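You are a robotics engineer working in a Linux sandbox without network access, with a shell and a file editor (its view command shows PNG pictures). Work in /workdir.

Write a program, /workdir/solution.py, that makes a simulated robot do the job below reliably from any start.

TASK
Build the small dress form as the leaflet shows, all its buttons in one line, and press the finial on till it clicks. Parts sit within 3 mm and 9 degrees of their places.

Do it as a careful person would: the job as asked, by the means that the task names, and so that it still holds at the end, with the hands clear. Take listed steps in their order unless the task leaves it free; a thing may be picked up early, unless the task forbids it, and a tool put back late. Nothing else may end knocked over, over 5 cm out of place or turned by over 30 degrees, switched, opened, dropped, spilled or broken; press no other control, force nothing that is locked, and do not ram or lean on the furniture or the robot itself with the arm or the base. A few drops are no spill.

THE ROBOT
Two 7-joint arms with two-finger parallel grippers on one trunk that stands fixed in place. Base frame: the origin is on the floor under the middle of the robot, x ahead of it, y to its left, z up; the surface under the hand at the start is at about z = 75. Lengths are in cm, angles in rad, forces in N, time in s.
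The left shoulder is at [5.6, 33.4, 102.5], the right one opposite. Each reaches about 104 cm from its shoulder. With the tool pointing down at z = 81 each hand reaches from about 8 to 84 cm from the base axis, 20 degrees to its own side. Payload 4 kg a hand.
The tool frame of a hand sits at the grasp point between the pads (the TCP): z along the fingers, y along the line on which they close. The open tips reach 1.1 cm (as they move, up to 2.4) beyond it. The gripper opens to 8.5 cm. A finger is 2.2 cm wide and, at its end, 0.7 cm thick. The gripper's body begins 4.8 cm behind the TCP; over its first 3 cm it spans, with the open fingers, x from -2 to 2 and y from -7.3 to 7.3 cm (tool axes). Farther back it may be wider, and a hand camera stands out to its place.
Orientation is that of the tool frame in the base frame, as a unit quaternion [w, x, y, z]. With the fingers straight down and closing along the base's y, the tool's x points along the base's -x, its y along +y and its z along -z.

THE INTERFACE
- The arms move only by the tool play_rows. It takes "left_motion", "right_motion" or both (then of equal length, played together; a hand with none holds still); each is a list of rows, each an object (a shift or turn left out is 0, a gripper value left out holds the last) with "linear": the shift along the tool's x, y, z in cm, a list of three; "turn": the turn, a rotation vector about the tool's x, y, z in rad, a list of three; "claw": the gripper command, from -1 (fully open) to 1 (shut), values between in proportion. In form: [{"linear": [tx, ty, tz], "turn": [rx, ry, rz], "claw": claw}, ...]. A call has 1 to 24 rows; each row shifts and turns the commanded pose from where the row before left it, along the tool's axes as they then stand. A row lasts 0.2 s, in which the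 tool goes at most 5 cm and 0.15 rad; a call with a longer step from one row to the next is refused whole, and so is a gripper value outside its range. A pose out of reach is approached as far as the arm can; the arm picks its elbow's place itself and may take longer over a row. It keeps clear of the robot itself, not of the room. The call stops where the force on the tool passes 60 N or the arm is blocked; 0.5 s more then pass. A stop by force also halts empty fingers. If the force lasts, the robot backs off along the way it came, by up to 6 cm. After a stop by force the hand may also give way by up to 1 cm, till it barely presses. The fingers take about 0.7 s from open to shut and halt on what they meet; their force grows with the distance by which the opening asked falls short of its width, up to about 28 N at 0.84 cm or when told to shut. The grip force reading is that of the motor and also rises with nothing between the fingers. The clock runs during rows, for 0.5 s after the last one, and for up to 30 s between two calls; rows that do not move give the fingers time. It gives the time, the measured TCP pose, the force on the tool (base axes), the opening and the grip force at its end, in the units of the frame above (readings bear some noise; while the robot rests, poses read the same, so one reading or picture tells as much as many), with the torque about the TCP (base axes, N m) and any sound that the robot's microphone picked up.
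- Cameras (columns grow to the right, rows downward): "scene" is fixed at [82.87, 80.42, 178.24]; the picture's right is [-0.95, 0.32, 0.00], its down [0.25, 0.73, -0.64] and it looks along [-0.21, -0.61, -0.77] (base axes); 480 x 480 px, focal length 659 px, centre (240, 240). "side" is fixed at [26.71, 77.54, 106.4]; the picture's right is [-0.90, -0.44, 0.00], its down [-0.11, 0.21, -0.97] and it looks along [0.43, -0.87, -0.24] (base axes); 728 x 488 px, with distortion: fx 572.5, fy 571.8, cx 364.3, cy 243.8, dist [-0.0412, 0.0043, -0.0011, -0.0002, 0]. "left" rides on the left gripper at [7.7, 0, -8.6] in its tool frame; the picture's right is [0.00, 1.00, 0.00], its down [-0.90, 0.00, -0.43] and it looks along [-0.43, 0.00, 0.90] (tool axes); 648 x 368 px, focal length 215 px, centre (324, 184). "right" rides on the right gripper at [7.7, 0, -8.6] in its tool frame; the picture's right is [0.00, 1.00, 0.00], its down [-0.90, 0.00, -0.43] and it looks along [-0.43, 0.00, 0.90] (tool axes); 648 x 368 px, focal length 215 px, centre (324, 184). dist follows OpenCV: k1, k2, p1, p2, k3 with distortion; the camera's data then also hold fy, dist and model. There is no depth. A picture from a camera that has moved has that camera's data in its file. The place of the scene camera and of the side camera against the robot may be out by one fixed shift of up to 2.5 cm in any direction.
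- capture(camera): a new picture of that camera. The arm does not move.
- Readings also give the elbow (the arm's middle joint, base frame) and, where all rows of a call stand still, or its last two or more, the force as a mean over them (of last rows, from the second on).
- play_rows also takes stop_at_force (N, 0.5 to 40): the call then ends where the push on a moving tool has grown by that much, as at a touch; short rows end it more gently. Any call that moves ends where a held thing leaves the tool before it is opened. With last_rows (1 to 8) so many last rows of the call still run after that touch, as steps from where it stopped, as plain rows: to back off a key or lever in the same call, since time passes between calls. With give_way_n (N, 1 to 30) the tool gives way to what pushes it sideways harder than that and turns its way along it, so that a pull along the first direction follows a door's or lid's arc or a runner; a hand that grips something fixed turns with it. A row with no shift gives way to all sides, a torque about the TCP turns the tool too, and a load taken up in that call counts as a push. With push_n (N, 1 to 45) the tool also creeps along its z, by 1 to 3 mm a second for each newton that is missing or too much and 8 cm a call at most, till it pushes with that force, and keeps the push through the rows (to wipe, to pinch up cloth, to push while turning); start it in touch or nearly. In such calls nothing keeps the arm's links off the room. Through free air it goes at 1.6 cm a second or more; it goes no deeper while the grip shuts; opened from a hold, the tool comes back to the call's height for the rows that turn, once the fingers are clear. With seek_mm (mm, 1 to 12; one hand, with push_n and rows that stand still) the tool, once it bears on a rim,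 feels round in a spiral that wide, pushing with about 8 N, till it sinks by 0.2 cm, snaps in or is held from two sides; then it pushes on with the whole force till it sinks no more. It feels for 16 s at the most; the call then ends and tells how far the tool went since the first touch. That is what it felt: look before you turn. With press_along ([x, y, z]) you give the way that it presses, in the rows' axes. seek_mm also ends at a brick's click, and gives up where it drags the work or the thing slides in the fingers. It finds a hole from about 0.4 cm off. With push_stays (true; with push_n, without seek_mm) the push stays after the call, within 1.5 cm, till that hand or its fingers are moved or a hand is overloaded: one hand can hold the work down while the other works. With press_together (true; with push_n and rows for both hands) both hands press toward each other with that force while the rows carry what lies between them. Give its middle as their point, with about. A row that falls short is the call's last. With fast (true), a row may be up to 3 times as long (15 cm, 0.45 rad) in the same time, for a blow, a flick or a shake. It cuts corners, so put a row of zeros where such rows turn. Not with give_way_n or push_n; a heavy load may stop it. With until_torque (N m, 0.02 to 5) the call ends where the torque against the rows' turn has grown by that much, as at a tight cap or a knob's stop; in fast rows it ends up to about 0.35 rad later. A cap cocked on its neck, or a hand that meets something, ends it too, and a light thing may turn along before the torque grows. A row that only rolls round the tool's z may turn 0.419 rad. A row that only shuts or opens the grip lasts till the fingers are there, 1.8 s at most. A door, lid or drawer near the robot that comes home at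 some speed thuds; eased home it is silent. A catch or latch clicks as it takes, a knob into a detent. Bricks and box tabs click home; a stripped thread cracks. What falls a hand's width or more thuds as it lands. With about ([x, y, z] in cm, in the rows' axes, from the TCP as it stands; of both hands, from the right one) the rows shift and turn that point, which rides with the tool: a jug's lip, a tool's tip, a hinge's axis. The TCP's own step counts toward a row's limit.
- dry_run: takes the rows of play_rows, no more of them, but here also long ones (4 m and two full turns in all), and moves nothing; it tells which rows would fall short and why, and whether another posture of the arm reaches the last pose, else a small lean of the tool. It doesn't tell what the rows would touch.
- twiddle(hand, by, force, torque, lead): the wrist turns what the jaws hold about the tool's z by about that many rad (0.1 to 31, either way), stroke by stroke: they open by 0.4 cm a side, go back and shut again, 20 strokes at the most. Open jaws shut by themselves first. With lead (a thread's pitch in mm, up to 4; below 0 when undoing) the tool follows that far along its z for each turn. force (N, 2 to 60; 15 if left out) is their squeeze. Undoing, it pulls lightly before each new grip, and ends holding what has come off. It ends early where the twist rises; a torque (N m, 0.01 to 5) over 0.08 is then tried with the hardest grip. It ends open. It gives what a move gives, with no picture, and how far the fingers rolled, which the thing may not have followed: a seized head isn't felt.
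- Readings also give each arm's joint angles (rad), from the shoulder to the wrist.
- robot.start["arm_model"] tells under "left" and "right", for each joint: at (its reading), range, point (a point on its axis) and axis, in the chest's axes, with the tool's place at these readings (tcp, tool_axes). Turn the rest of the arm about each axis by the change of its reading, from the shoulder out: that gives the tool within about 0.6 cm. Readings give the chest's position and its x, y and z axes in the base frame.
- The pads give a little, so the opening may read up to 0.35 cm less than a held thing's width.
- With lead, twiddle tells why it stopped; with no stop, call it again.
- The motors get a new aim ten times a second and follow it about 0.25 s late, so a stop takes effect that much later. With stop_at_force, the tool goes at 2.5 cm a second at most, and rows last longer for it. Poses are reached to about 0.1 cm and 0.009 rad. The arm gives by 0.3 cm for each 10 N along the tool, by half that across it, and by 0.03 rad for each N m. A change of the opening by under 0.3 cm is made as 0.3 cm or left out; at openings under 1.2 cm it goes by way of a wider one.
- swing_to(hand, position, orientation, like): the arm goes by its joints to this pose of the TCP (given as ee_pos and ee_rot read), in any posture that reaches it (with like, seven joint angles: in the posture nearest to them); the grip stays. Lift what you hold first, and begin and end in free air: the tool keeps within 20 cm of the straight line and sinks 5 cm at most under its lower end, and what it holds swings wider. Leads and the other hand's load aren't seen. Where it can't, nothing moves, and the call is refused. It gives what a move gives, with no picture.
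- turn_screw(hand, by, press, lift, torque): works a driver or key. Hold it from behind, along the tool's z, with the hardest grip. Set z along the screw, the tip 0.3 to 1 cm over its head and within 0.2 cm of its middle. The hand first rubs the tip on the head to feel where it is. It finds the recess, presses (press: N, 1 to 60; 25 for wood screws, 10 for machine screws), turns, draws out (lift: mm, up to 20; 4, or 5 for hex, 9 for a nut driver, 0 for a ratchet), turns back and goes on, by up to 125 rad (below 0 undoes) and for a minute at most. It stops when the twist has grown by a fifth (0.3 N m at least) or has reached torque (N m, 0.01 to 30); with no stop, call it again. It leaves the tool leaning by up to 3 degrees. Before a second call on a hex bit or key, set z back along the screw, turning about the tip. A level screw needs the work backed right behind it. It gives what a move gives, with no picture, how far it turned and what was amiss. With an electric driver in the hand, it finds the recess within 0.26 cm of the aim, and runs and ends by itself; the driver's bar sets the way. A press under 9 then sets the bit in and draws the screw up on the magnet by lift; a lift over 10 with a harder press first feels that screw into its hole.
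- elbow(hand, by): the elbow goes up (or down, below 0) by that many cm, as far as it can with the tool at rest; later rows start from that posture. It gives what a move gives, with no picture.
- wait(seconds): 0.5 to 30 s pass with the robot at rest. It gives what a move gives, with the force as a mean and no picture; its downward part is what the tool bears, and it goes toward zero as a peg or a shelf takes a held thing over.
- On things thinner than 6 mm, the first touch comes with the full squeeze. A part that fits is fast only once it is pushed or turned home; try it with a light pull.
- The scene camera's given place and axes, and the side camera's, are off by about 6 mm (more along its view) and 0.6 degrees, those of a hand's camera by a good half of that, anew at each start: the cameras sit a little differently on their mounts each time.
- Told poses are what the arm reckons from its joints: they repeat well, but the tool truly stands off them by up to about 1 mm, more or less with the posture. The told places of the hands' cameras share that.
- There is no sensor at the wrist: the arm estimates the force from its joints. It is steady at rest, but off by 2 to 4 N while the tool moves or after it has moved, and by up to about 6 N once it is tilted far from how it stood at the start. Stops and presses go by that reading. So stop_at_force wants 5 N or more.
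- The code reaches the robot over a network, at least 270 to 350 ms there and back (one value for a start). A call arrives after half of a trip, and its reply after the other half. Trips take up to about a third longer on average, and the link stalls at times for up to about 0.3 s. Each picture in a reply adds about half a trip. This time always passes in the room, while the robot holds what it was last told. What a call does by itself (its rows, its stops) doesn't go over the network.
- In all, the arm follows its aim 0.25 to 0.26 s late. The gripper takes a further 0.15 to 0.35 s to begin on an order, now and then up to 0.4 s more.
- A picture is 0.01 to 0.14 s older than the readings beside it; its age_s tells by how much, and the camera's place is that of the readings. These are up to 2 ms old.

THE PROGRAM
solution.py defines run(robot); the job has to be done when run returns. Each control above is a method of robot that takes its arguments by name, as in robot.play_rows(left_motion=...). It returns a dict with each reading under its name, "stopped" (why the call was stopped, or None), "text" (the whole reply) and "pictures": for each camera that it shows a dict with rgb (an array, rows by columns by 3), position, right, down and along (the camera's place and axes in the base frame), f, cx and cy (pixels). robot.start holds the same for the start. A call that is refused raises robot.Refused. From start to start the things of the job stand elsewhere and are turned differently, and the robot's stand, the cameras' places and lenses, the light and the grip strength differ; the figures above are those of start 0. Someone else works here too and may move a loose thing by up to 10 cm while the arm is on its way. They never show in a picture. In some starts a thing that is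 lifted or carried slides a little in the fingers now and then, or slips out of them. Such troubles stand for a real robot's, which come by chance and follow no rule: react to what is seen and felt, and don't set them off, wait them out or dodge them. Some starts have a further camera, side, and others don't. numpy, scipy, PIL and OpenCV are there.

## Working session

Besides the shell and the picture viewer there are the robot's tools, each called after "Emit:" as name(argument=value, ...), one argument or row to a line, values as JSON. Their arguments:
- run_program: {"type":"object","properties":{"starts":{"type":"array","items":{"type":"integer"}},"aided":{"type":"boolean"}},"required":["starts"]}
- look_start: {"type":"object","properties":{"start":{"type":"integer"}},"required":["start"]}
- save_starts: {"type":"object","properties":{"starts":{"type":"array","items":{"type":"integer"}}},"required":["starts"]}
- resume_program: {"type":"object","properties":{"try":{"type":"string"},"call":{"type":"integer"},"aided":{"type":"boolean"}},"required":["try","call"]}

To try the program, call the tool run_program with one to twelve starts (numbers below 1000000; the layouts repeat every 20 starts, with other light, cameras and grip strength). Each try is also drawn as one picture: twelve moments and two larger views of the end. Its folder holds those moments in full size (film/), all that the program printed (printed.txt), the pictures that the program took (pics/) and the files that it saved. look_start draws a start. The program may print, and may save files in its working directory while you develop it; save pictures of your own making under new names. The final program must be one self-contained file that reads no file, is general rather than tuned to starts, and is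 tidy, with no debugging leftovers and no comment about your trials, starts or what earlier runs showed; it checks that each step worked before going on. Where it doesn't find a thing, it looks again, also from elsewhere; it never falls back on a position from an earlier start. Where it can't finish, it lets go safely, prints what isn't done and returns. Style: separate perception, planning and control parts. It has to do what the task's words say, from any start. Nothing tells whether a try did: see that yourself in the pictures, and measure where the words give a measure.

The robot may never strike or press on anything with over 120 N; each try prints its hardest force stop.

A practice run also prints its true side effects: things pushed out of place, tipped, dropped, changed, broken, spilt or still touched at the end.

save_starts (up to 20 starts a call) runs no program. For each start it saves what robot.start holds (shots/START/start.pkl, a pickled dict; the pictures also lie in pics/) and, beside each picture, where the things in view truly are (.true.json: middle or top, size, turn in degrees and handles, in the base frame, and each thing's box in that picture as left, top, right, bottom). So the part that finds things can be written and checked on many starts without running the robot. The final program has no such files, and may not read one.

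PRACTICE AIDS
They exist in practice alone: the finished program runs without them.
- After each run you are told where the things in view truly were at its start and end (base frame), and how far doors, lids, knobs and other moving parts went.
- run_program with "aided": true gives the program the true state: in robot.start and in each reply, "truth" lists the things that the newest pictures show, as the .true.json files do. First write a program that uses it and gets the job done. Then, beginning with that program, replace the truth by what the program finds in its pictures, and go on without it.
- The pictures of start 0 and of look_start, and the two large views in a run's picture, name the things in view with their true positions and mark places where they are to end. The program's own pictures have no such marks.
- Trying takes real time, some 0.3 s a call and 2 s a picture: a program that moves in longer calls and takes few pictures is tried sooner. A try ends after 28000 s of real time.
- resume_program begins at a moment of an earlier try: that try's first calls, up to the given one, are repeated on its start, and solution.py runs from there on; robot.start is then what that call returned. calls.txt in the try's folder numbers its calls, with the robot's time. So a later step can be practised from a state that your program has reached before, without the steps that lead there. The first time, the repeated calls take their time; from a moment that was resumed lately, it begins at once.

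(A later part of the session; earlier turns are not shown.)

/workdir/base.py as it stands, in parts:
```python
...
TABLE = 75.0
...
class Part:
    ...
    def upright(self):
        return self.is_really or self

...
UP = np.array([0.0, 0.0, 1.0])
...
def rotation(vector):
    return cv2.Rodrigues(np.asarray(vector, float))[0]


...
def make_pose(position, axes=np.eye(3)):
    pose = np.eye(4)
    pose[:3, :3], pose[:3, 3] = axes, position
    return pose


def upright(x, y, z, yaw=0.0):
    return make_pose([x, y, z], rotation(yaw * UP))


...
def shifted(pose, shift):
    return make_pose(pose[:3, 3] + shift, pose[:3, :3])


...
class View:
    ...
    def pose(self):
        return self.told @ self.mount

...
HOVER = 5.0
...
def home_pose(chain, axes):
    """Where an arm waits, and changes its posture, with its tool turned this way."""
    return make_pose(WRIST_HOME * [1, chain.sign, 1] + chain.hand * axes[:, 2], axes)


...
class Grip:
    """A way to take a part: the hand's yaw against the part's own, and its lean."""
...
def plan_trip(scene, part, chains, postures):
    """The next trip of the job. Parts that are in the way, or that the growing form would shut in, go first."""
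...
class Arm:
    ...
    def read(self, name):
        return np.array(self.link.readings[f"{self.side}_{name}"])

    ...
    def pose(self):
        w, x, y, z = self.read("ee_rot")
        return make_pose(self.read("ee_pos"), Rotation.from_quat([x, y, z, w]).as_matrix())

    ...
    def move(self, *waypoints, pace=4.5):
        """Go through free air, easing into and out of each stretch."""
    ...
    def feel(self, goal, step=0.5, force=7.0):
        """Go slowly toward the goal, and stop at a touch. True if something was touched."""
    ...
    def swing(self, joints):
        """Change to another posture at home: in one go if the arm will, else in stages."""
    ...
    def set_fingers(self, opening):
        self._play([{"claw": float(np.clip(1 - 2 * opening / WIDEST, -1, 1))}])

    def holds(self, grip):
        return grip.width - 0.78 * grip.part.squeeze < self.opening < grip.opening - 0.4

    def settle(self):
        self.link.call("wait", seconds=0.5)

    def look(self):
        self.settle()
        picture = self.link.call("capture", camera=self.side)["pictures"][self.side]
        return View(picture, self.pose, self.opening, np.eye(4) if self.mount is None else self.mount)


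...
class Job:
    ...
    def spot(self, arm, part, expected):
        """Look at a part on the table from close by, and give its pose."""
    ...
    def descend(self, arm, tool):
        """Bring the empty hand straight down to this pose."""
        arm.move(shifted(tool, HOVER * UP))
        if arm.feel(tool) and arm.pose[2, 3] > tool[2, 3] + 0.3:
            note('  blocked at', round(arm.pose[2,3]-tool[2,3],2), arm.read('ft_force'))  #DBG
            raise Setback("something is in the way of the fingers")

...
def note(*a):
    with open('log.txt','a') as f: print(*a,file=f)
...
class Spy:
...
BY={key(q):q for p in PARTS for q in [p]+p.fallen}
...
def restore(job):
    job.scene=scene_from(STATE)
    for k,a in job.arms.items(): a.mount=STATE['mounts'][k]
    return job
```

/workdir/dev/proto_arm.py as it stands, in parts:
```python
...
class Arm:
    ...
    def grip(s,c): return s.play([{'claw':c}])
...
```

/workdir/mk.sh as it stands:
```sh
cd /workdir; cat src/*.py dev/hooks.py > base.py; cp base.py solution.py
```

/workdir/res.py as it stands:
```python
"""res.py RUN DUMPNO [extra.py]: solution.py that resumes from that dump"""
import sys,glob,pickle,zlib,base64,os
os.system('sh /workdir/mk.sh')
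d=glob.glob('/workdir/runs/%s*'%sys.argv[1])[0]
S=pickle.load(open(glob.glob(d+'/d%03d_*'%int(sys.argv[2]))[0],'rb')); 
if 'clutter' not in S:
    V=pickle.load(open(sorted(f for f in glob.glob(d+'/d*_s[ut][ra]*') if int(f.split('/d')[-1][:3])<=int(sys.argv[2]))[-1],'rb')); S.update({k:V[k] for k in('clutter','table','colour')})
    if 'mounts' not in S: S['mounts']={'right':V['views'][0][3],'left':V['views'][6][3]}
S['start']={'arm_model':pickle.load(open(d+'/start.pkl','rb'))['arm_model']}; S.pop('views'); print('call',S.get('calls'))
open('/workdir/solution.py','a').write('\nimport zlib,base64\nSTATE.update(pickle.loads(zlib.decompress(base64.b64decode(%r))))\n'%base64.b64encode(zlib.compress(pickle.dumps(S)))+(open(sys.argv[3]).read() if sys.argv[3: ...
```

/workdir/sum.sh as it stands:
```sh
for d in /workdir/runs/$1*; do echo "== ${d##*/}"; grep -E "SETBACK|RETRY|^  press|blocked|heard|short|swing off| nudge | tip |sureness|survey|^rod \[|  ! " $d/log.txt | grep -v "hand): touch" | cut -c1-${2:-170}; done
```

Emit:
run_program(
  starts=[16,17,18,19,60],
  aided=true,
)

```text
start 16: the program ran to its end; ended at 2235 s after 995 calls; force stops 0; side effects: none; picture: runs/025_start16/film.png
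truly, at the start (base frame, cm): dress form foot middle [60.6, 3.8, 87.2], turned -77.0 degrees; turned column middle [45.7, -8.3, 76.6], turned -111.0 degrees; hip disc middle [48.5, -1.7, 75.4], turned -93.0 degrees; blue slice middle [63.4, 29.9, 75.8], turned 131.0 degrees; yellow slice middle [57.1, -44.5, 75.8], turned -160.0 degrees; green slice middle [54.4, -16.9, 75.8], turned -156.0 degrees; pink slice middle [75.6, 33.1, 75.8], turned -60.0 degrees; purple slice middle [74.6, -3.4, 75.8], turned 126.0 degrees; orange slice middle [66.4, 18.0, 75.8], turned -107.0 degrees; teal slice middle [71.6, -35.6, 75.8], turned 47.0 degrees; red slice middle [51.0, 33.3, 75.8], turned -98.0 degrees; cream shoulder slice middle [51.8, 20.5, 76.0], turned -136.0 degrees; neck piece middle [74.8, 20.5, 75.7], turned -161.0 degrees; neck ring middle [62.2, -7.6, 75.4], turned -125.0 degrees; top finial middle [54.3, -26.9, 76.3], turned -75.0 degrees; book middle [77.3, -20.7, 78.9], turned -96.0 degrees
truly, at the end (base frame, cm): dress form foot middle [60.6, 3.7, 87.2], turned -76.0 degrees; turned column middle [60.6, 3.6, 78.6], turned -109.0 degrees; hip disc middle [60.6, 3.7, 80.6], turned -87.0 degrees; blue slice middle [60.6, 3.7, 81.9], turned -75.0 degrees; yellow slice middle [60.6, 3.7, 83.5], turned -75.0 degrees; green slice middle [60.6, 3.7, 85.1], turned -75.0 degrees; pink slice middle [60.6, 3.7, 86.7], turned -75.0 degrees; purple slice middle [60.3, 3.6, 88.3], turned -75.0 degrees; orange slice middle [60.1, 3.6, 89.9], turned -75.0 degrees; teal slice middle [55.7, -19.8, 75.8], turned -76.0 degrees; red slice middle [51.0, 33.3, 75.8], turned -98.0 degrees; cream shoulder slice middle [51.8, 20.5, 76.0], turned -136.0 degrees; neck piece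 middle [74.8, 20.5, 75.7], turned -161.0 degrees; neck ring middle [62.2, -7.6, 75.4], turned -125.0 degrees; top finial middle [54.3, -26.9, 76.3], turned -75.0 degrees
Setback: the hip disc has slipped out.
Setback: the teal slice has slipped out.
Setback: the teal slice has slipped out.
Setback: the teal slice has slipped out.
Setback: the teal slice has slipped out.
Setback: the right arm fell short: stopped in row 1 (right hand): the held thing left the tool; the commanded pose is now the measured one.
Setback: the right arm fell short: stopped in row 17 (right hand): the held thing left the tool; the commanded pose is now the measured one.
Not done: these parts are not on the rod: teal slice, red slice, shoulder slice, neck piece, neck ring, finial.

start 17: the program ran to its end; ended at 3093 s after 1374 calls; force stops 0; side effects: none; picture: runs/025_start17/film.png
truly, at the start (base frame, cm): dress form foot middle [73.1, 7.0, 87.2], turned -76.0 degrees; turned column middle [47.3, -13.9, 76.6], turned 95.0 degrees; hip disc middle [67.5, 19.9, 75.4], turned 127.0 degrees; blue slice middle [70.3, 42.5, 75.8], turned -120.0 degrees; yellow slice middle [69.0, -25.5, 75.8], turned 5.0 degrees; green slice middle [53.6, 30.8, 75.8], turned -84.0 degrees; pink slice middle [69.5, 31.8, 75.8], turned -140.0 degrees; purple slice middle [43.8, 8.0, 75.8], turned -76.0 degrees; orange slice middle [58.8, 3.4, 75.8], turned 121.0 degrees; teal slice middle [54.9, -23.2, 75.8], turned -39.0 degrees; red slice middle [54.4, 41.5, 75.8], turned 135.0 degrees; cream shoulder slice middle [57.6, 18.1, 76.0], turned -103.0 degrees; neck piece middle [48.0, 23.4, 75.7], turned -92.0 degrees; neck ring middle [59.2, -9.2, 75.4], turned 116.0 degrees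; top finial middle [52.3, -7.2, 76.3], turned 67.0 degrees; book middle [77.3, -10.7, 78.9], turned -96.0 degrees
truly, at the end (base frame, cm): dress form foot middle [73.1, 7.0, 87.2], turned -75.0 degrees; turned column middle [73.1, 6.9, 78.6], turned 95.0 degrees; hip disc middle [73.1, 6.9, 80.6], turned 128.0 degrees; blue slice middle [73.0, 7.0, 81.9], turned -75.0 degrees; yellow slice middle [73.1, 7.0, 83.5], turned -73.0 degrees; green slice middle [73.1, 7.0, 85.1], turned -73.0 degrees; pink slice middle [73.1, 6.9, 86.7], turned -73.0 degrees; purple slice middle [72.8, 6.8, 88.2], turned -73.0 degrees; orange slice middle [72.5, 6.8, 89.8], turned -74.0 degrees; teal slice middle [72.5, 6.8, 91.4], turned -74.0 degrees; red slice middle [72.9, 6.9, 93.0], turned -74.0 degrees; cream shoulder slice middle [73.1, 6.9, 94.9], turned -74.0 degrees; neck piece middle [73.0, 6.9, 96.6], turned -91.0 degrees; neck ring middle [73.1, 6.9, 97.8], turned 115.0 degrees; top finial middle [73.1, 7.0, 99.8], turned 67.0 degrees
Setback: the left arm fell short: stopped in row 6 (left hand): the held thing left the tool; the commanded pose is now the measured one.
Setback: the teal slice has shifted in the fingers.
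Setback: the neck piece has slipped out.
Done: the form is built and the finial has clicked.

start 18: the program ran to its end; ended at 2107 s after 927 calls; force stops 0; side effects: none; picture: runs/025_start18/film.png
truly, at the start (base frame, cm): dress form foot middle [65.3, -0.5, 87.2], turned 72.0 degrees; turned column middle [51.8, 3.7, 76.6], turned -144.0 degrees; hip disc middle [79.3, -10.5, 75.4], turned -50.0 degrees; blue slice middle [61.5, 26.4, 75.8], turned -76.0 degrees; yellow slice middle [53.6, -30.3, 75.8], turned -95.0 degrees; green slice middle [54.8, 14.6, 75.8], turned -53.0 degrees; pink slice middle [75.2, 28.4, 75.8], turned -127.0 degrees; purple slice middle [61.2, -18.0, 75.8], turned -77.0 degrees; orange slice middle [77.3, 17.1, 75.8], turned 88.0 degrees; teal slice middle [63.4, -29.5, 75.8], turned -95.0 degrees; red slice middle [52.8, -7.4, 75.8], turned 82.0 degrees; cream shoulder slice middle [66.7, 14.0, 76.0], turned 178.0 degrees; neck piece middle [68.9, -20.4, 75.7], turned 93.0 degrees; neck ring middle [71.7, -43.7, 75.4], turned 95.0 degrees; top finial middle [57.6, -43.8, 76.3], turned -167.0 degrees
truly, at the end (base frame, cm): dress form foot middle [65.3, -0.4, 87.2], turned 71.0 degrees; turned column middle [65.4, -0.4, 78.6], turned -144.0 degrees; hip disc middle [65.2, -0.4, 80.6], turned 7.0 degrees; blue slice middle [65.3, -0.4, 81.9], turned 71.0 degrees; yellow slice middle [65.3, -0.4, 83.5], turned 71.0 degrees; green slice middle [65.3, -0.4, 85.1], turned 71.0 degrees; pink slice middle [65.3, -0.5, 86.7], turned 71.0 degrees; purple slice middle [65.6, -0.5, 88.2], turned 72.0 degrees; orange slice middle [65.9, -0.6, 89.8], turned 72.0 degrees; teal slice middle [65.8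, -0.6, 91.4], turned 71.0 degrees; red slice middle [65.5, -0.5, 93.0], turned 71.0 degrees; cream shoulder slice middle [65.3, -0.4, 94.9], turned 71.0 degrees; neck piece middle [65.3, -0.4, 96.6], turned 150.0 degrees; neck ring middle [65.4, -0.4, 97.8], turned 38.0 degrees; top finial middle [65.3, -0.4, 99.8], turned -168.0 degrees
Setback: no way was found to the neck ring.
Setback: no way was found to the neck ring.
Setback: no way was found to the neck ring.
Done: the form is built and the finial has clicked.

start 19: the program ran to its end; ended at 2099 s after 951 calls; force stops 0; side effects: form teal is still touched; picture: runs/025_start19/film.png
truly, at the start (base frame, cm): dress form foot middle [64.3, 6.8, 87.2], turned -83.0 degrees; turned column middle [50.5, -15.7, 76.6], turned 119.0 degrees; hip disc middle [61.0, -12.5, 75.4], turned 66.0 degrees; blue slice middle [60.0, 40.0, 75.8], turned -90.0 degrees; yellow slice middle [50.0, 8.2, 75.8], turned -130.0 degrees; green slice middle [52.4, 18.5, 75.8], turned 12.0 degrees; pink slice middle [72.6, 31.7, 75.8], turned 150.0 degrees; purple slice middle [77.1, 6.2, 75.8], turned -93.0 degrees; orange slice middle [76.6, 17.3, 75.8], turned 68.0 degrees; teal slice middle [53.1, -26.7, 75.8], turned 158.0 degrees; red slice middle [50.2, 30.4, 75.8], turned -52.0 degrees; cream shoulder slice middle [64.5, 27.5, 76.0], turned 84.0 degrees; neck piece middle [67.6, 44.3, 75.7], turned 80.0 degrees; neck ring middle [59.7, -3.8, 75.4], turned -110.0 degrees; top finial middle [65.9, -26.2, 76.3], turned -156.0 degrees
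truly, at the end (base frame, cm): dress form foot middle [64.3, 6.8, 87.2], turned -83.0 degrees; turned column middle [64.4, 6.7, 78.6], turned 118.0 degrees; hip disc middle [64.4, 6.8, 80.6], turned 66.0 degrees; blue slice middle [64.4, 6.7, 81.9], turned -82.0 degrees; yellow slice middle [64.4, 6.7, 83.5], turned -83.0 degrees; green slice middle [64.3, 6.7, 85.1], turned -82.0 degrees; pink slice middle [64.3, 6.7, 86.7], turned -83.0 degrees; purple slice middle [64.0, 6.7, 88.3], turned -83.0 degrees; orange slice middle [63.8, 6.7, 89.9], turned -82.0 degrees; teal slice middle [37.9, -45.7, 109.2], turned 164.0 degrees; red slice middle [50.2, 30.4, 75.8], turned -52.0 degrees; cream shoulder slice middle [64.5, 27.5, 76.0], turned 84.0 degrees; neck piece middle [67.6, 44.3, 75.7], turned 80.0 degrees; neck ring middle [59.7, -3.8, 75.4], turned -110.0 degrees; top finial middle [65.9, -26.2, 76.3], turned -156.0 degrees
Setback: the rod is not where it should be.
Setback: the teal slice has slipped out.
Setback: the teal slice has slipped out.
Setback: the teal slice has slipped out.
Setback: the teal slice has slipped out.
Setback: the teal slice has slipped out.
Setback: the teal slice has slipped out.
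Not done: these parts are not on the rod: teal slice, red slice, shoulder slice, neck piece, neck ring, finial.

start 60: the program ran to its end; ended at 1967 s after 845 calls; force stops 0; side effects: none; picture: runs/025_start60/film.png
truly, at the start (base frame, cm): dress form foot middle [64.3, 3.8, 87.2], turned 87.0 degrees; turned column middle [77.9, -8.5, 76.6], turned -151.0 degrees; hip disc middle [50.9, 3.1, 75.4], turned 46.0 degrees; blue slice middle [67.1, 27.1, 75.8], turned -79.0 degrees; yellow slice middle [46.9, -29.4, 75.8], turned -22.0 degrees; green slice middle [50.0, 17.3, 75.8], turned -63.0 degrees; pink slice middle [76.1, 31.5, 75.8], turned 174.0 degrees; purple slice middle [48.2, -15.7, 75.8], turned 78.0 degrees; orange slice middle [76.5, 8.2, 75.8], turned 116.0 degrees; teal slice middle [57.2, -18.5, 75.8], turned -112.0 degrees; red slice middle [56.8, 33.8, 75.8], turned 21.0 degrees; cream shoulder slice middle [59.2, 23.5, 76.0], turned -93.0 degrees; neck piece middle [60.9, -6.4, 75.7], turned 42.0 degrees; neck ring middle [55.5, -37.6, 75.4], turned -172.0 degrees; top finial middle [69.4, -32.8, 76.3], turned 134.0 degrees
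truly, at the end (base frame, cm): dress form foot middle [64.4, 3.8, 87.2], turned 87.0 degrees; turned column middle [64.5, 3.9, 78.6], turned -123.0 degrees; hip disc middle [64.4, 3.8, 80.6], turned 47.0 degrees; blue slice middle [64.4, 3.8, 81.9], turned 87.0 degrees; yellow slice middle [64.4, 3.8, 83.5], turned 87.0 degrees; green slice middle [64.4, 3.8, 85.1], turned 88.0 degrees; pink slice middle [64.4, 3.8, 86.7], turned 87.0 degrees; purple slice middle [64.6, 3.8, 88.2], turned 87.0 degrees; orange slice middle [65.0, 3.8, 89.8], turned 88.0 degrees; teal slice middle [64.9, 3.8, 91.4], turned 87.0 degrees; red slice middle [64.6, 3.8, 93.0], turned 88.0 degrees; cream shoulder slice middle [64.4, 3.8, 94.9], turned 88.0 degrees; neck piece middle [64.4, 3.8, 96.6], turned 41.0 degrees; neck ring middle [64.4, 3.7, 97.8], turned -143.0 degrees; top finial middle [64.4, 3.8, 99.8], turned 134.0 degrees
Setback: the red slice has slipped out.
Done: the form is built and the finial has clicked.
```

```bash
cd /workdir && sh sum.sh 025 130 | grep -vE "^survey|^rod|^  press|sureness"
```

```text
== 025_start16
    ! 352.2 {} stopped in row 5 (left hand): the held thing left the tool; the commanded pose is now the measured one
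SETBACK 369.7 the hip disc has slipped out
    ! 1233.1 {} stopped in row 4 (right hand): the held thing left the tool; the commanded pose is now the measured one
    short right 0.46 0.007 [-0.1   1.26 -0.73  0.59  0.87  1.61  0.81]
SETBACK 1262.4 the teal slice has slipped out
    ! 1429.2 {} stopped in row 5 (right hand): the held thing left the tool; the commanded pose is now the measured one
SETBACK 1458.8 the teal slice has slipped out
    ! 1627.9 {} stopped in row 5 (right hand): the held thing left the tool; the commanded pose is now the measured one
SETBACK 1658.4 the teal slice has slipped out
    ! 1827.7 {} stopped in row 5 (right hand): the held thing left the tool; the commanded pose is now the measured one
SETBACK 1858.5 the teal slice has slipped out
    ! 2026.0 {} stopped in row 1 (right hand): the held thing left the tool; the commanded pose is now the measured one
    short right 10.09 0.982 [-0.26  1.16 -0.74  0.83  0.69  1.34  0.98]
SETBACK 2038.4 the right arm fell short: stopped in row 1 (right hand): the held thing left the tool; the commanded pose is now th
    ! 2214.7 {} stopped in row 17 (right hand): the held thing left the tool; the commanded pose is now the measured one
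SETBACK 2235.0 the right arm fell short: stopped in row 17 (right hand): the held thing left the tool; the commanded pose is now t
== 025_start17
577.9 call 250 d 21 yellow slice nudge right lean 0.0 yaw 3.14 to [65.80 -25.59 75.07 y5.1 t0.0]
    ! 893.0 {} stopped in row 6 (left hand): the held thing left the tool; the commanded pose is now the measured one
SETBACK 912.1 the left arm fell short: stopped in row 6 (left hand): the held thing left the tool; the commanded pose is now the m
1165.2 call 513 d 28 yellow slice tip right lean 1.03 yaw 0.0 to [66.70 -25.42 79.68 y-67.7 t114.6]
  RETRY
    ! 2108.5 {} stopped in row 4 (left hand): the held thing left the tool; the commanded pose is now the measured one
SETBACK 2142.7 the teal slice has shifted in the fingers
    ! 2599.1 {} stopped in row 5 (right hand): the held thing left the tool; the commanded pose is now the measured one
SETBACK 2619.8 the neck piece has slipped out
    ! 3083.0 {'heard': 'snap'} 
== 025_start18
    swing off right [-1.39  0.64 -1.8   1.54  0.77  0.71 -0.17] [-1.    1.12 -2.37  1.55  1.59  1.42 -0.53]
    swing off right [-1.22  0.9  -2.08  1.55  1.26  1.04 -0.46] [-1.    1.12 -2.37  1.55  1.59  1.42 -0.53]
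SETBACK 1410.9 no way was found to the neck ring
SETBACK 1584.2 no way was found to the neck ring
SETBACK 1755.4 no way was found to the neck ring
    ! 2097.7 {'heard': 'snap'} 
== 025_start19
SETBACK 369.4 the rod is not where it should be
    ! 1147.9 {} stopped in row 5 (right hand): the held thing left the tool; the commanded pose is now the measured one
SETBACK 1170.4 the teal slice has slipped out
    ! 1336.7 {} stopped in row 5 (right hand): the held thing left the tool; the commanded pose is now the measured one
SETBACK 1359.4 the teal slice has slipped out
    ! 1520.7 {} stopped in row 5 (right hand): the held thing left the tool; the commanded pose is now the measured one
SETBACK 1543.4 the teal slice has slipped out
    ! 1705.1 {} stopped in row 5 (right hand): the held thing left the tool; the commanded pose is now the measured one
SETBACK 1727.8 the teal slice has slipped out
    ! 1889.1 {} stopped in row 5 (right hand): the held thing left the tool; the commanded pose is now the measured one
SETBACK 1913.2 the teal slice has slipped out
    ! 2074.2 {} stopped in row 4 (right hand): the held thing left the tool; the commanded pose is now the measured one
    short right 0.86 0.008 [-0.32  0.89 -0.88  1.68  0.81  0.98 -1.16]
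SETBACK 2098.7 the teal slice has slipped out
== 025_start60
    swing off right [-1.39  0.25 -1.26  1.54 -0.45  0.68  0.84] [-0.98  1.14 -2.39  1.55  1.53  1.41 -0.46]
    swing off right [-1.31  0.77 -1.94  1.54  0.93  0.83 -0.21] [-0.98  1.14 -2.39  1.55  1.53  1.41 -0.46]
    ! 1244.1 {} stopped in row 5 (right hand): the held thing left the tool; the commanded pose is now the measured one
SETBACK 1274.9 the red slice has slipped out
    swing off right [-1.44  0.32 -1.41  1.55 -0.36  0.69  0.82] [-1.    1.12 -2.37  1.55  1.43  1.34 -0.39]
    swing off right [-1.3   0.79 -1.97  1.54  0.85  0.84 -0.1 ] [-1.    1.12 -2.37  1.55  1.43  1.34 -0.39]
    short right 0.46 0.01 [ 0.27  0.94 -1.19  1.59 -1.21 -1.49  1.25]
    ! 1957.6 {'heard': 'snap'} 
```

```bash
cd /workdir; for s in 16 19 17 18 60; do echo == $s; awk '/^[0-9.]+ call/{on=($0~/teal|red slice/)} on' runs/025_start$s/log.txt | grep -vE "stand|hand\): touch|option|^rod|^survey|sureness|swing|SETBACK" | awk '/^[0-9.]+ call/{printf "\n%s %s %s %s %s L%s y%s:",$1,$3,$6,$8,$9,$11,$13; next} /^  spot/{printf " s[%s]",$NF; next} /^  grip/{printf " g%s/%s F%s",$2,$3,$4; next} /^  down/{printf " %s",$0; next} /^    at/{printf " a%s",$NF; next} /^  held/{printf " held%s %s %s %s %s",$2,$3,$4,$6,$NF; next} /left the tool/{printf " SLIP(row %s)",$7; next} /mounted/{printf " M"}'; echo; done | cut -c1-200
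```

```text
== 16

1211.9 524 teal shift right L-0.25 y3.4: s[t0] g5.88/5.43 F18.2 SLIP(row 4)
1403.2 615 teal shift right L0.0 y3.4: s[t0] g5.88/5.49 F18.8 SLIP(row 5)
1602.4 706 teal shift right L0.0 y3.14: s[t0] g5.7/5.35 F17.9 SLIP(row 5)
1801.9 797 teal shift right L0.0 y3.14: s[t0] g5.7/5.32 F19.2 SLIP(row 5)
1999.5 888 teal shift right L0.0 y3.14: s[t0] g5.7/5.35 F19.2 SLIP(row 1)
2180.1 975 teal shift right L0.0 y3.14: s[t0] g5.7/5.32 F18.2 SLIP(row 17)
== 19

1125.9 492 teal shift right L0.0 y0.0: s[t0] g5.7/5.43 F17.4 SLIP(row 5)
1314.0 580 teal shift right L0.0 y0.0: s[t0] g5.7/5.4 F18.5 SLIP(row 5)
1497.8 668 teal shift right L0.0 y0.0: s[t0] g5.7/5.43 F17.9 SLIP(row 5)
1682.1 756 teal shift right L0.0 y0.0: s[t0] g5.7/5.49 F18.0 SLIP(row 5)
1866.7 844 teal shift right L0.0 y0.0: s[t0] g5.7/5.35 F17.1 SLIP(row 5)
2051.7 933 teal shift right L0.0 y0.0: s[t0] g5.7/5.35 F17.4 SLIP(row 4)
== 17

2015.0 881 teal shift right L0.0 y3.14: s[t0] g5.7/5.44 F16.2   down [-0.01  0.03  0.38] [1.  1.2 2.2] 5.32 s[t0]
2057.7 900 teal mount left L1.03 y3.14: s[t0] g5.7/5.52 F16.3 held<-0.07 -0.08 -0.08 0.6 t2 a5.44 a5.48 a5.48 a5.48 SLIP(row 4) held<-0.05 0.06 -0.01 -0.0 t0 M
2403.2 1062 red shift left L0.0 y0.0: s[t0] g4.8/4.52 F16.1   down [ 0.   -0.    0.08] [-1.1  0.5  4.2] 4.52 s[t0]
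2447.7 1082 red mount left L1.03 y3.14: s[t0] g4.8/4.64 F16.4 held<0.09 -0.06 -0.16 2.3 t3 a4.52 a4.52 a4.52 M
== 18

1059.7 466 teal shift right L0.5 y0.0: s[t0] g5.7/5.43 F17.8   down [-0.    0.03  0.77] [ 0.7 -2.3  0.2] 5.21 s[t0]
1118.4 487 teal mount right L1.03 y3.14: s[t0] g5.7/5.43 F17.5 held<0.14 -0.06 -0.43 5.0 t7 a5.15 a5.15 a5.15 M
1188.2 516 red mount right L1.03 y3.14: s[t0] g4.8/4.59 F17.6 held<-0.10 0.06 -0.15 3.5 t4 a4.51 a4.51 a4.51 M
== 60

1067.0 459 teal shift right L0.0 y0.0: s[t0] g5.7/5.48 F17.6   down [0.17 0.06 0.45] [ 0.9 -0.6  2.2] 5.29 s[t0]
1123.4 479 teal mount right L1.03 y3.14: s[t0] g5.7/5.51 F19.8 held<0.07 -0.04 -0.26 2.3 t4 a5.33 a5.33 a5.33 M
1195.3 508 red mount right L1.03 y3.14: s[t0] g4.8/4.55 F18.4 SLIP(row 5)
1535.7 655 red mount right L1.03 y3.14: s[t0] g4.8/4.59 F18.6 held<0.03 0.06 -0.06 0.1 t1 a4.59 a4.59 a4.59 M
```

View /workdir/runs/025_start19/film.png

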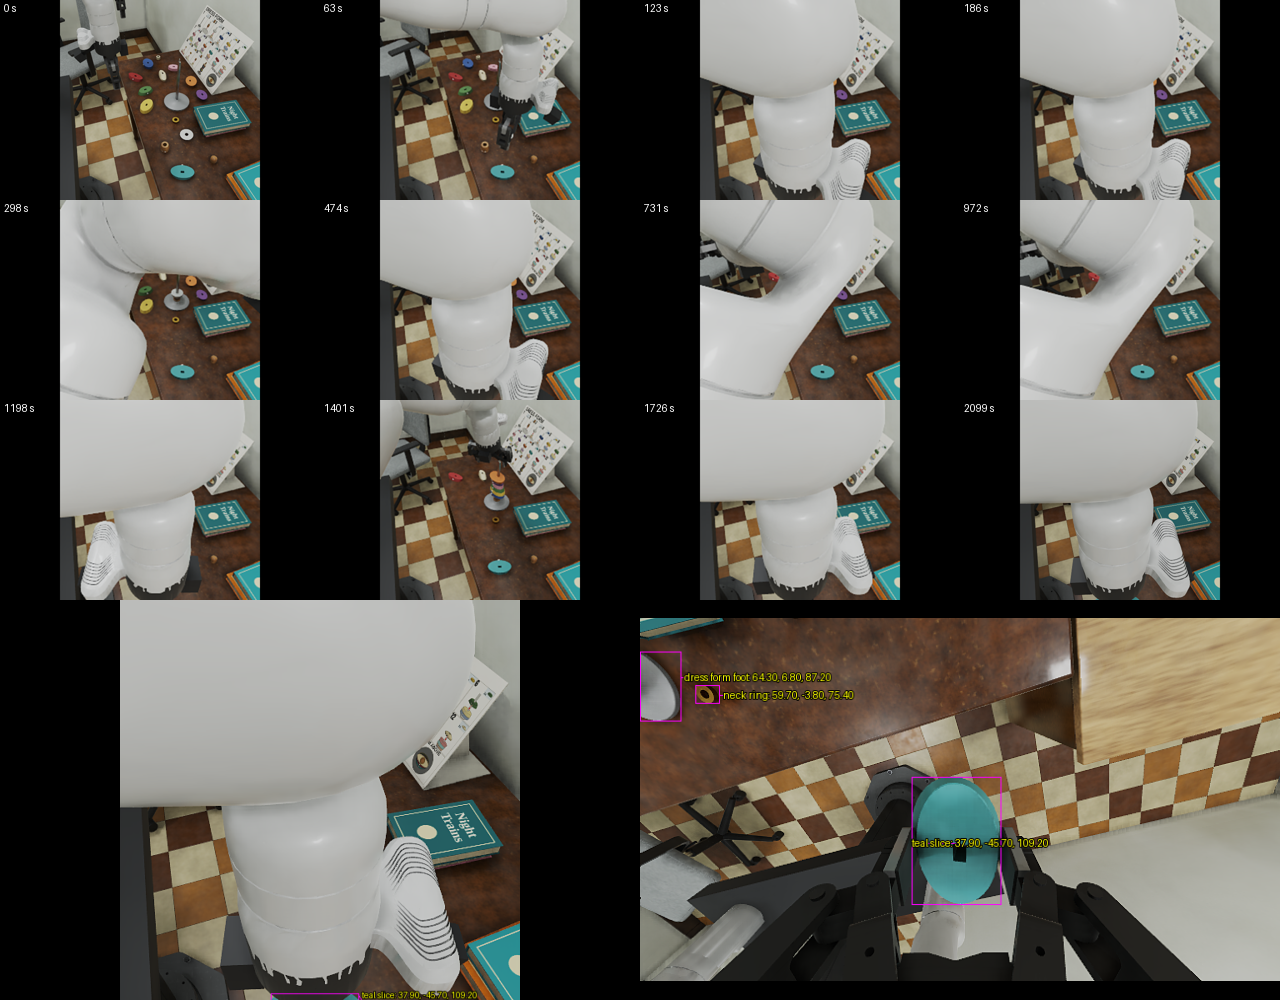

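```bash
cd /workdir
cat > dev/x_red3.py <<'E'

def run(robot):
    robot = Spy(robot); job = restore(Job(robot)); sc = job.scene
    for name, variants in VAR:
      part = BY[name]
      chains = {s: a.chain for s, a in job.arms.items()}; postures = {s: a.read("joint angles") for s, a in job.arms.items()}
      trip = plan_trip(sc, part, chains, postures); arm = job.arms[trip.side]; g = trip.grip
      note('X', name, trip.task, trip.side, g.lean, g.yaw)
      arm.swing(trip.posture); arm.set_fingers(g.opening); arm.move(*trip.inward)
      def true():
        arm.look(); return TRUE[name]
      for squeeze, lean, *more in variants:
        out=[]; roll=more[0] if more else 0
        try:
            t=true(); yaw=np.radians(t['yaw']); pose=upright(*t['centre'][:2],TABLE,yaw)@make_pose([0,0.2 if name[0]=='r' else .6,0]); sc.lying[part]=pose
            g = Grip(part, round(trip.grip.yaw/np.pi)*np.pi, lean)
            arm.move(shifted(g.tool(pose), HOVER*UP))
            tool = g.tool(job.spot(arm, part, pose))
            job.descend(arm, tool)
            arm.set_fingers(g.width - squeeze); arm.settle(); out += [arm.opening, 'F%.0f'%arm.read('grasp_force')]
            def rec(tag):
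                t=true(); out.append('| %s %.2f F%.0f dz%.1f t%s'%(tag,arm.opening,arm.read('grasp_force'),t['centre'][2]-75.8-(arm.pose-tool)[2,3],t['tilt'])); return t['centre'][2]-75.8-(arm.pose-tool)[2,3]
            for h in (0.6,1.2,2.0):
                arm.move(shifted(tool, h*UP),pace=.3)
                if rec('up')<-1.0: break
            else:
                up=shifted(tool, 2*UP); arm.move(make_pose(up[:3,3], rotation(0.5*UP)@up[:3,:3])); arm.move(up); rec('rot')
            arm.feel(tool, step=0.2); arm.set_fingers(g.opening); arm.move(shifted(tool, HOVER*UP))
            note('X', squeeze, lean, *out)
        except Setback as e:
            note('X', squeeze, lean, *out, str(e)[22:70]); arm.feel(tool, step=0.2); arm.set_fingers(g.opening); arm.move(shifted(arm.pose, HOVER*UP))
      arm.move(*trip.inward[::-1][1:]); arm.move(home_pose(arm.chain, arm.pose[:3,:3]))
VAR=[('red slice',[(.5,0),(.7,0),(.9,0),(1.6,0),(.5,1.03),(.7,1.03),(.9,1.03),(1.6,1.03)]),('teal slice',[(1.0,0),(1.2,0),(1.6,0),(1.0,1.03),(1.2,1.03),(1.6,1.03)])]
E
grep "teal slice shift" runs/025_start1[69]/log.txt | cut -c1-70 | sed -n '1p;7p'; python res.py 025_start19 $(grep "teal slice shift" runs/025_start19/log.txt | head -1 | cut -d' ' -f5) dev/x_red3.py
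```

```text
runs/025_start16/log.txt:1211.9 call 524 d 51 teal slice shift right l
runs/025_start19/log.txt:1125.9 call 492 d 52 teal slice shift right l
call 492
```

Emit:
resume_program(
  try="025_start19",
  call=492,
  aided=true,
)

```text
start 19: the program ran to its end; ended at 1628 s after 327 calls; force stops 0; side effects: none; picture: runs/026_start19/film.png
truly, at the start (base frame, cm): dress form foot middle [64.3, 6.8, 87.2], turned -83.0 degrees; turned column middle [50.5, -15.7, 76.6], turned 119.0 degrees; hip disc middle [61.0, -12.5, 75.4], turned 66.0 degrees; blue slice middle [60.0, 40.0, 75.8], turned -90.0 degrees; yellow slice middle [50.0, 8.2, 75.8], turned -130.0 degrees; green slice middle [52.4, 18.5, 75.8], turned 12.0 degrees; pink slice middle [72.6, 31.7, 75.8], turned 150.0 degrees; purple slice middle [77.1, 6.2, 75.8], turned -93.0 degrees; orange slice middle [76.6, 17.3, 75.8], turned 68.0 degrees; teal slice middle [53.1, -26.7, 75.8], turned 158.0 degrees; red slice middle [50.2, 30.4, 75.8], turned -52.0 degrees; cream shoulder slice middle [64.5, 27.5, 76.0], turned 84.0 degrees; neck piece middle [67.6, 44.3, 75.7], turned 80.0 degrees; neck ring middle [59.7, -3.8, 75.4], turned -110.0 degrees; top finial middle [65.9, -26.2, 76.3], turned -156.0 degrees
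truly, at the end (base frame, cm): dress form foot middle [64.3, 6.8, 87.2], turned -83.0 degrees; turned column middle [64.4, 6.7, 78.6], turned 118.0 degrees; hip disc middle [64.4, 6.8, 80.6], turned 66.0 degrees; blue slice middle [64.4, 6.7, 81.9], turned -82.0 degrees; yellow slice middle [64.4, 6.7, 83.5], turned -83.0 degrees; green slice middle [64.3, 6.7, 85.1], turned -82.0 degrees; pink slice middle [64.3, 6.7, 86.7], turned -83.0 degrees; purple slice middle [64.0, 6.7, 88.3], turned -83.0 degrees; orange slice middle [63.8, 6.7, 89.9], turned -82.0 degrees; teal slice middle [54.3, -24.0, 75.8], turned 174.0 degrees; red slice middle [48.8, 28.8, 75.8], turned -49.0 degrees; cream shoulder slice middle [64.5, 27.5, 76.0], turned 84.0 degrees; neck piece middle [67.6, 44.3, 75.7], turned 80.0 degrees; neck ring middle [59.7, -3.8, 75.4], turned -110.0 degrees; top finial middle [65.9, -26.2, 76.3], turned -156.0 degrees
```

```bash
cd /workdir && grep -E "^X" runs/026*/log.txt | cut -c1-230
```

```text
X red slice mount left 1.03 3.141592653589793
X 0.5 0 4.59 F17 | up 4.45 F18 dz-0.2 t5 | up 4.45 F19 dz-0.2 t5 | up 4.45 F18 dz-0.1 t5 | rot 4.45 F18 dz-0.2 t5
X 0.7 0 4.51 F18 | up 4.40 F17 dz-0.2 t5 | up 4.40 F17 dz-0.2 t5 | up 4.40 F18 dz-0.2 t5 | rot 4.40 F17 dz-0.3 t5
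X 0.9 0 4.56 F22 | up 4.40 F18 dz-0.3 t5 | up 4.40 F18 dz-0.3 t5 | up 4.40 F18 dz-0.2 t5 | rot 4.40 F18 dz-0.2 t5
X 1.6 0 4.48 F37 | up 4.37 F37 dz-0.3 t4 | up 3.95 F31 dz-1.0 t5
X 0.5 1.03 4.59 F18 | up 4.37 F1 dz-0.5 t0 t: stopped in row 1 (left hand): the held thing 
X 0.7 1.03 4.59 F18 | up 4.45 F17 dz-0.4 t6 | up 4.40 F17 dz-0.3 t6 | up 4.40 F16 dz-0.4 t6 t: out of reach
X 0.9 1.03 4.56 F21 | up 4.45 F17 dz-0.3 t4 | up 4.40 F18 dz-0.3 t6 | up 4.40 F18 dz-0.3 t6 t: out of reach
X 1.6 1.03 4.51 F37 | up 4.37 F37 dz-0.5 t4 | up 4.12 F29 dz-0.8 t5 | up 4.03 F26 dz-1.0 t7
X teal slice shift right 0.0 0.0
X 1.0 0 5.4 F22 | up 5.24 F18 dz-0.3 t5 | up 5.12 F18 dz-0.5 t10 | up 5.12 F17 dz-0.5 t9 | rot 5.12 F17 dz-0.6 t9
X 1.2 0 5.4 F35 | up 5.29 F31 dz-0.2 t5 | up 5.12 F20 dz-0.6 t9 | up 5.12 F19 dz-0.5 t9 | rot 5.07 F19 dz-0.6 t9
X 1.6 0 5.4 F36 | up 5.29 F37 dz-0.3 t5 | up 5.07 F31 dz-0.6 t10 | up 5.04 F30 dz-0.7 t11 | rot 5.04 F30 dz-0.7 t10
X 1.0 1.03 5.43 F22 | up 5.32 F21 dz-0.3 t4 | up 5.15 F17 dz-0.6 t10 | up 5.15 F17 dz-0.5 t9 rt: out of reach
X 1.2 1.03 5.4 F32 | up 5.32 F30 dz-0.2 t4 | up 5.15 F21 dz-0.5 t10 | up 5.15 F21 dz-0.5 t10 rt: out of reach
X 1.6 1.03 5.4 F37 | up 5.32 F36 dz-0.3 t5 | up 5.07 F31 dz-0.6 t10 | up 5.07 F29 dz-0.6 t10 rt: out of reach
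```

```bash
cd /workdir && ls && cat mk.sh && wc -l src/*.py dev/hooks.py
```

```text
base.py
cloud.pkl
dev
ep.sh
m_scene0.png
m_scene1.png
m_side.png
mk.sh
mont.py
mounts.pkl
pics
res.py
runs
scenes.pkl
shots
solution.py
src
start0
sum.sh
t.py
truth.py
v.png
v2.png
v3.png
cd /workdir; cat src/*.py dev/hooks.py > base.py; cp base.py solution.py
   16 src/00_head.py
  153 src/10_shapes.py
   97 src/20_geometry.py
  116 src/30_camera.py
   84 src/32_fit.py
  334 src/33_find.py
   85 src/40_chain.py
  464 src/42_plan.py
  136 src/50_arm.py
  332 src/60_job.py
   36 dev/hooks.py
 1853 total
```

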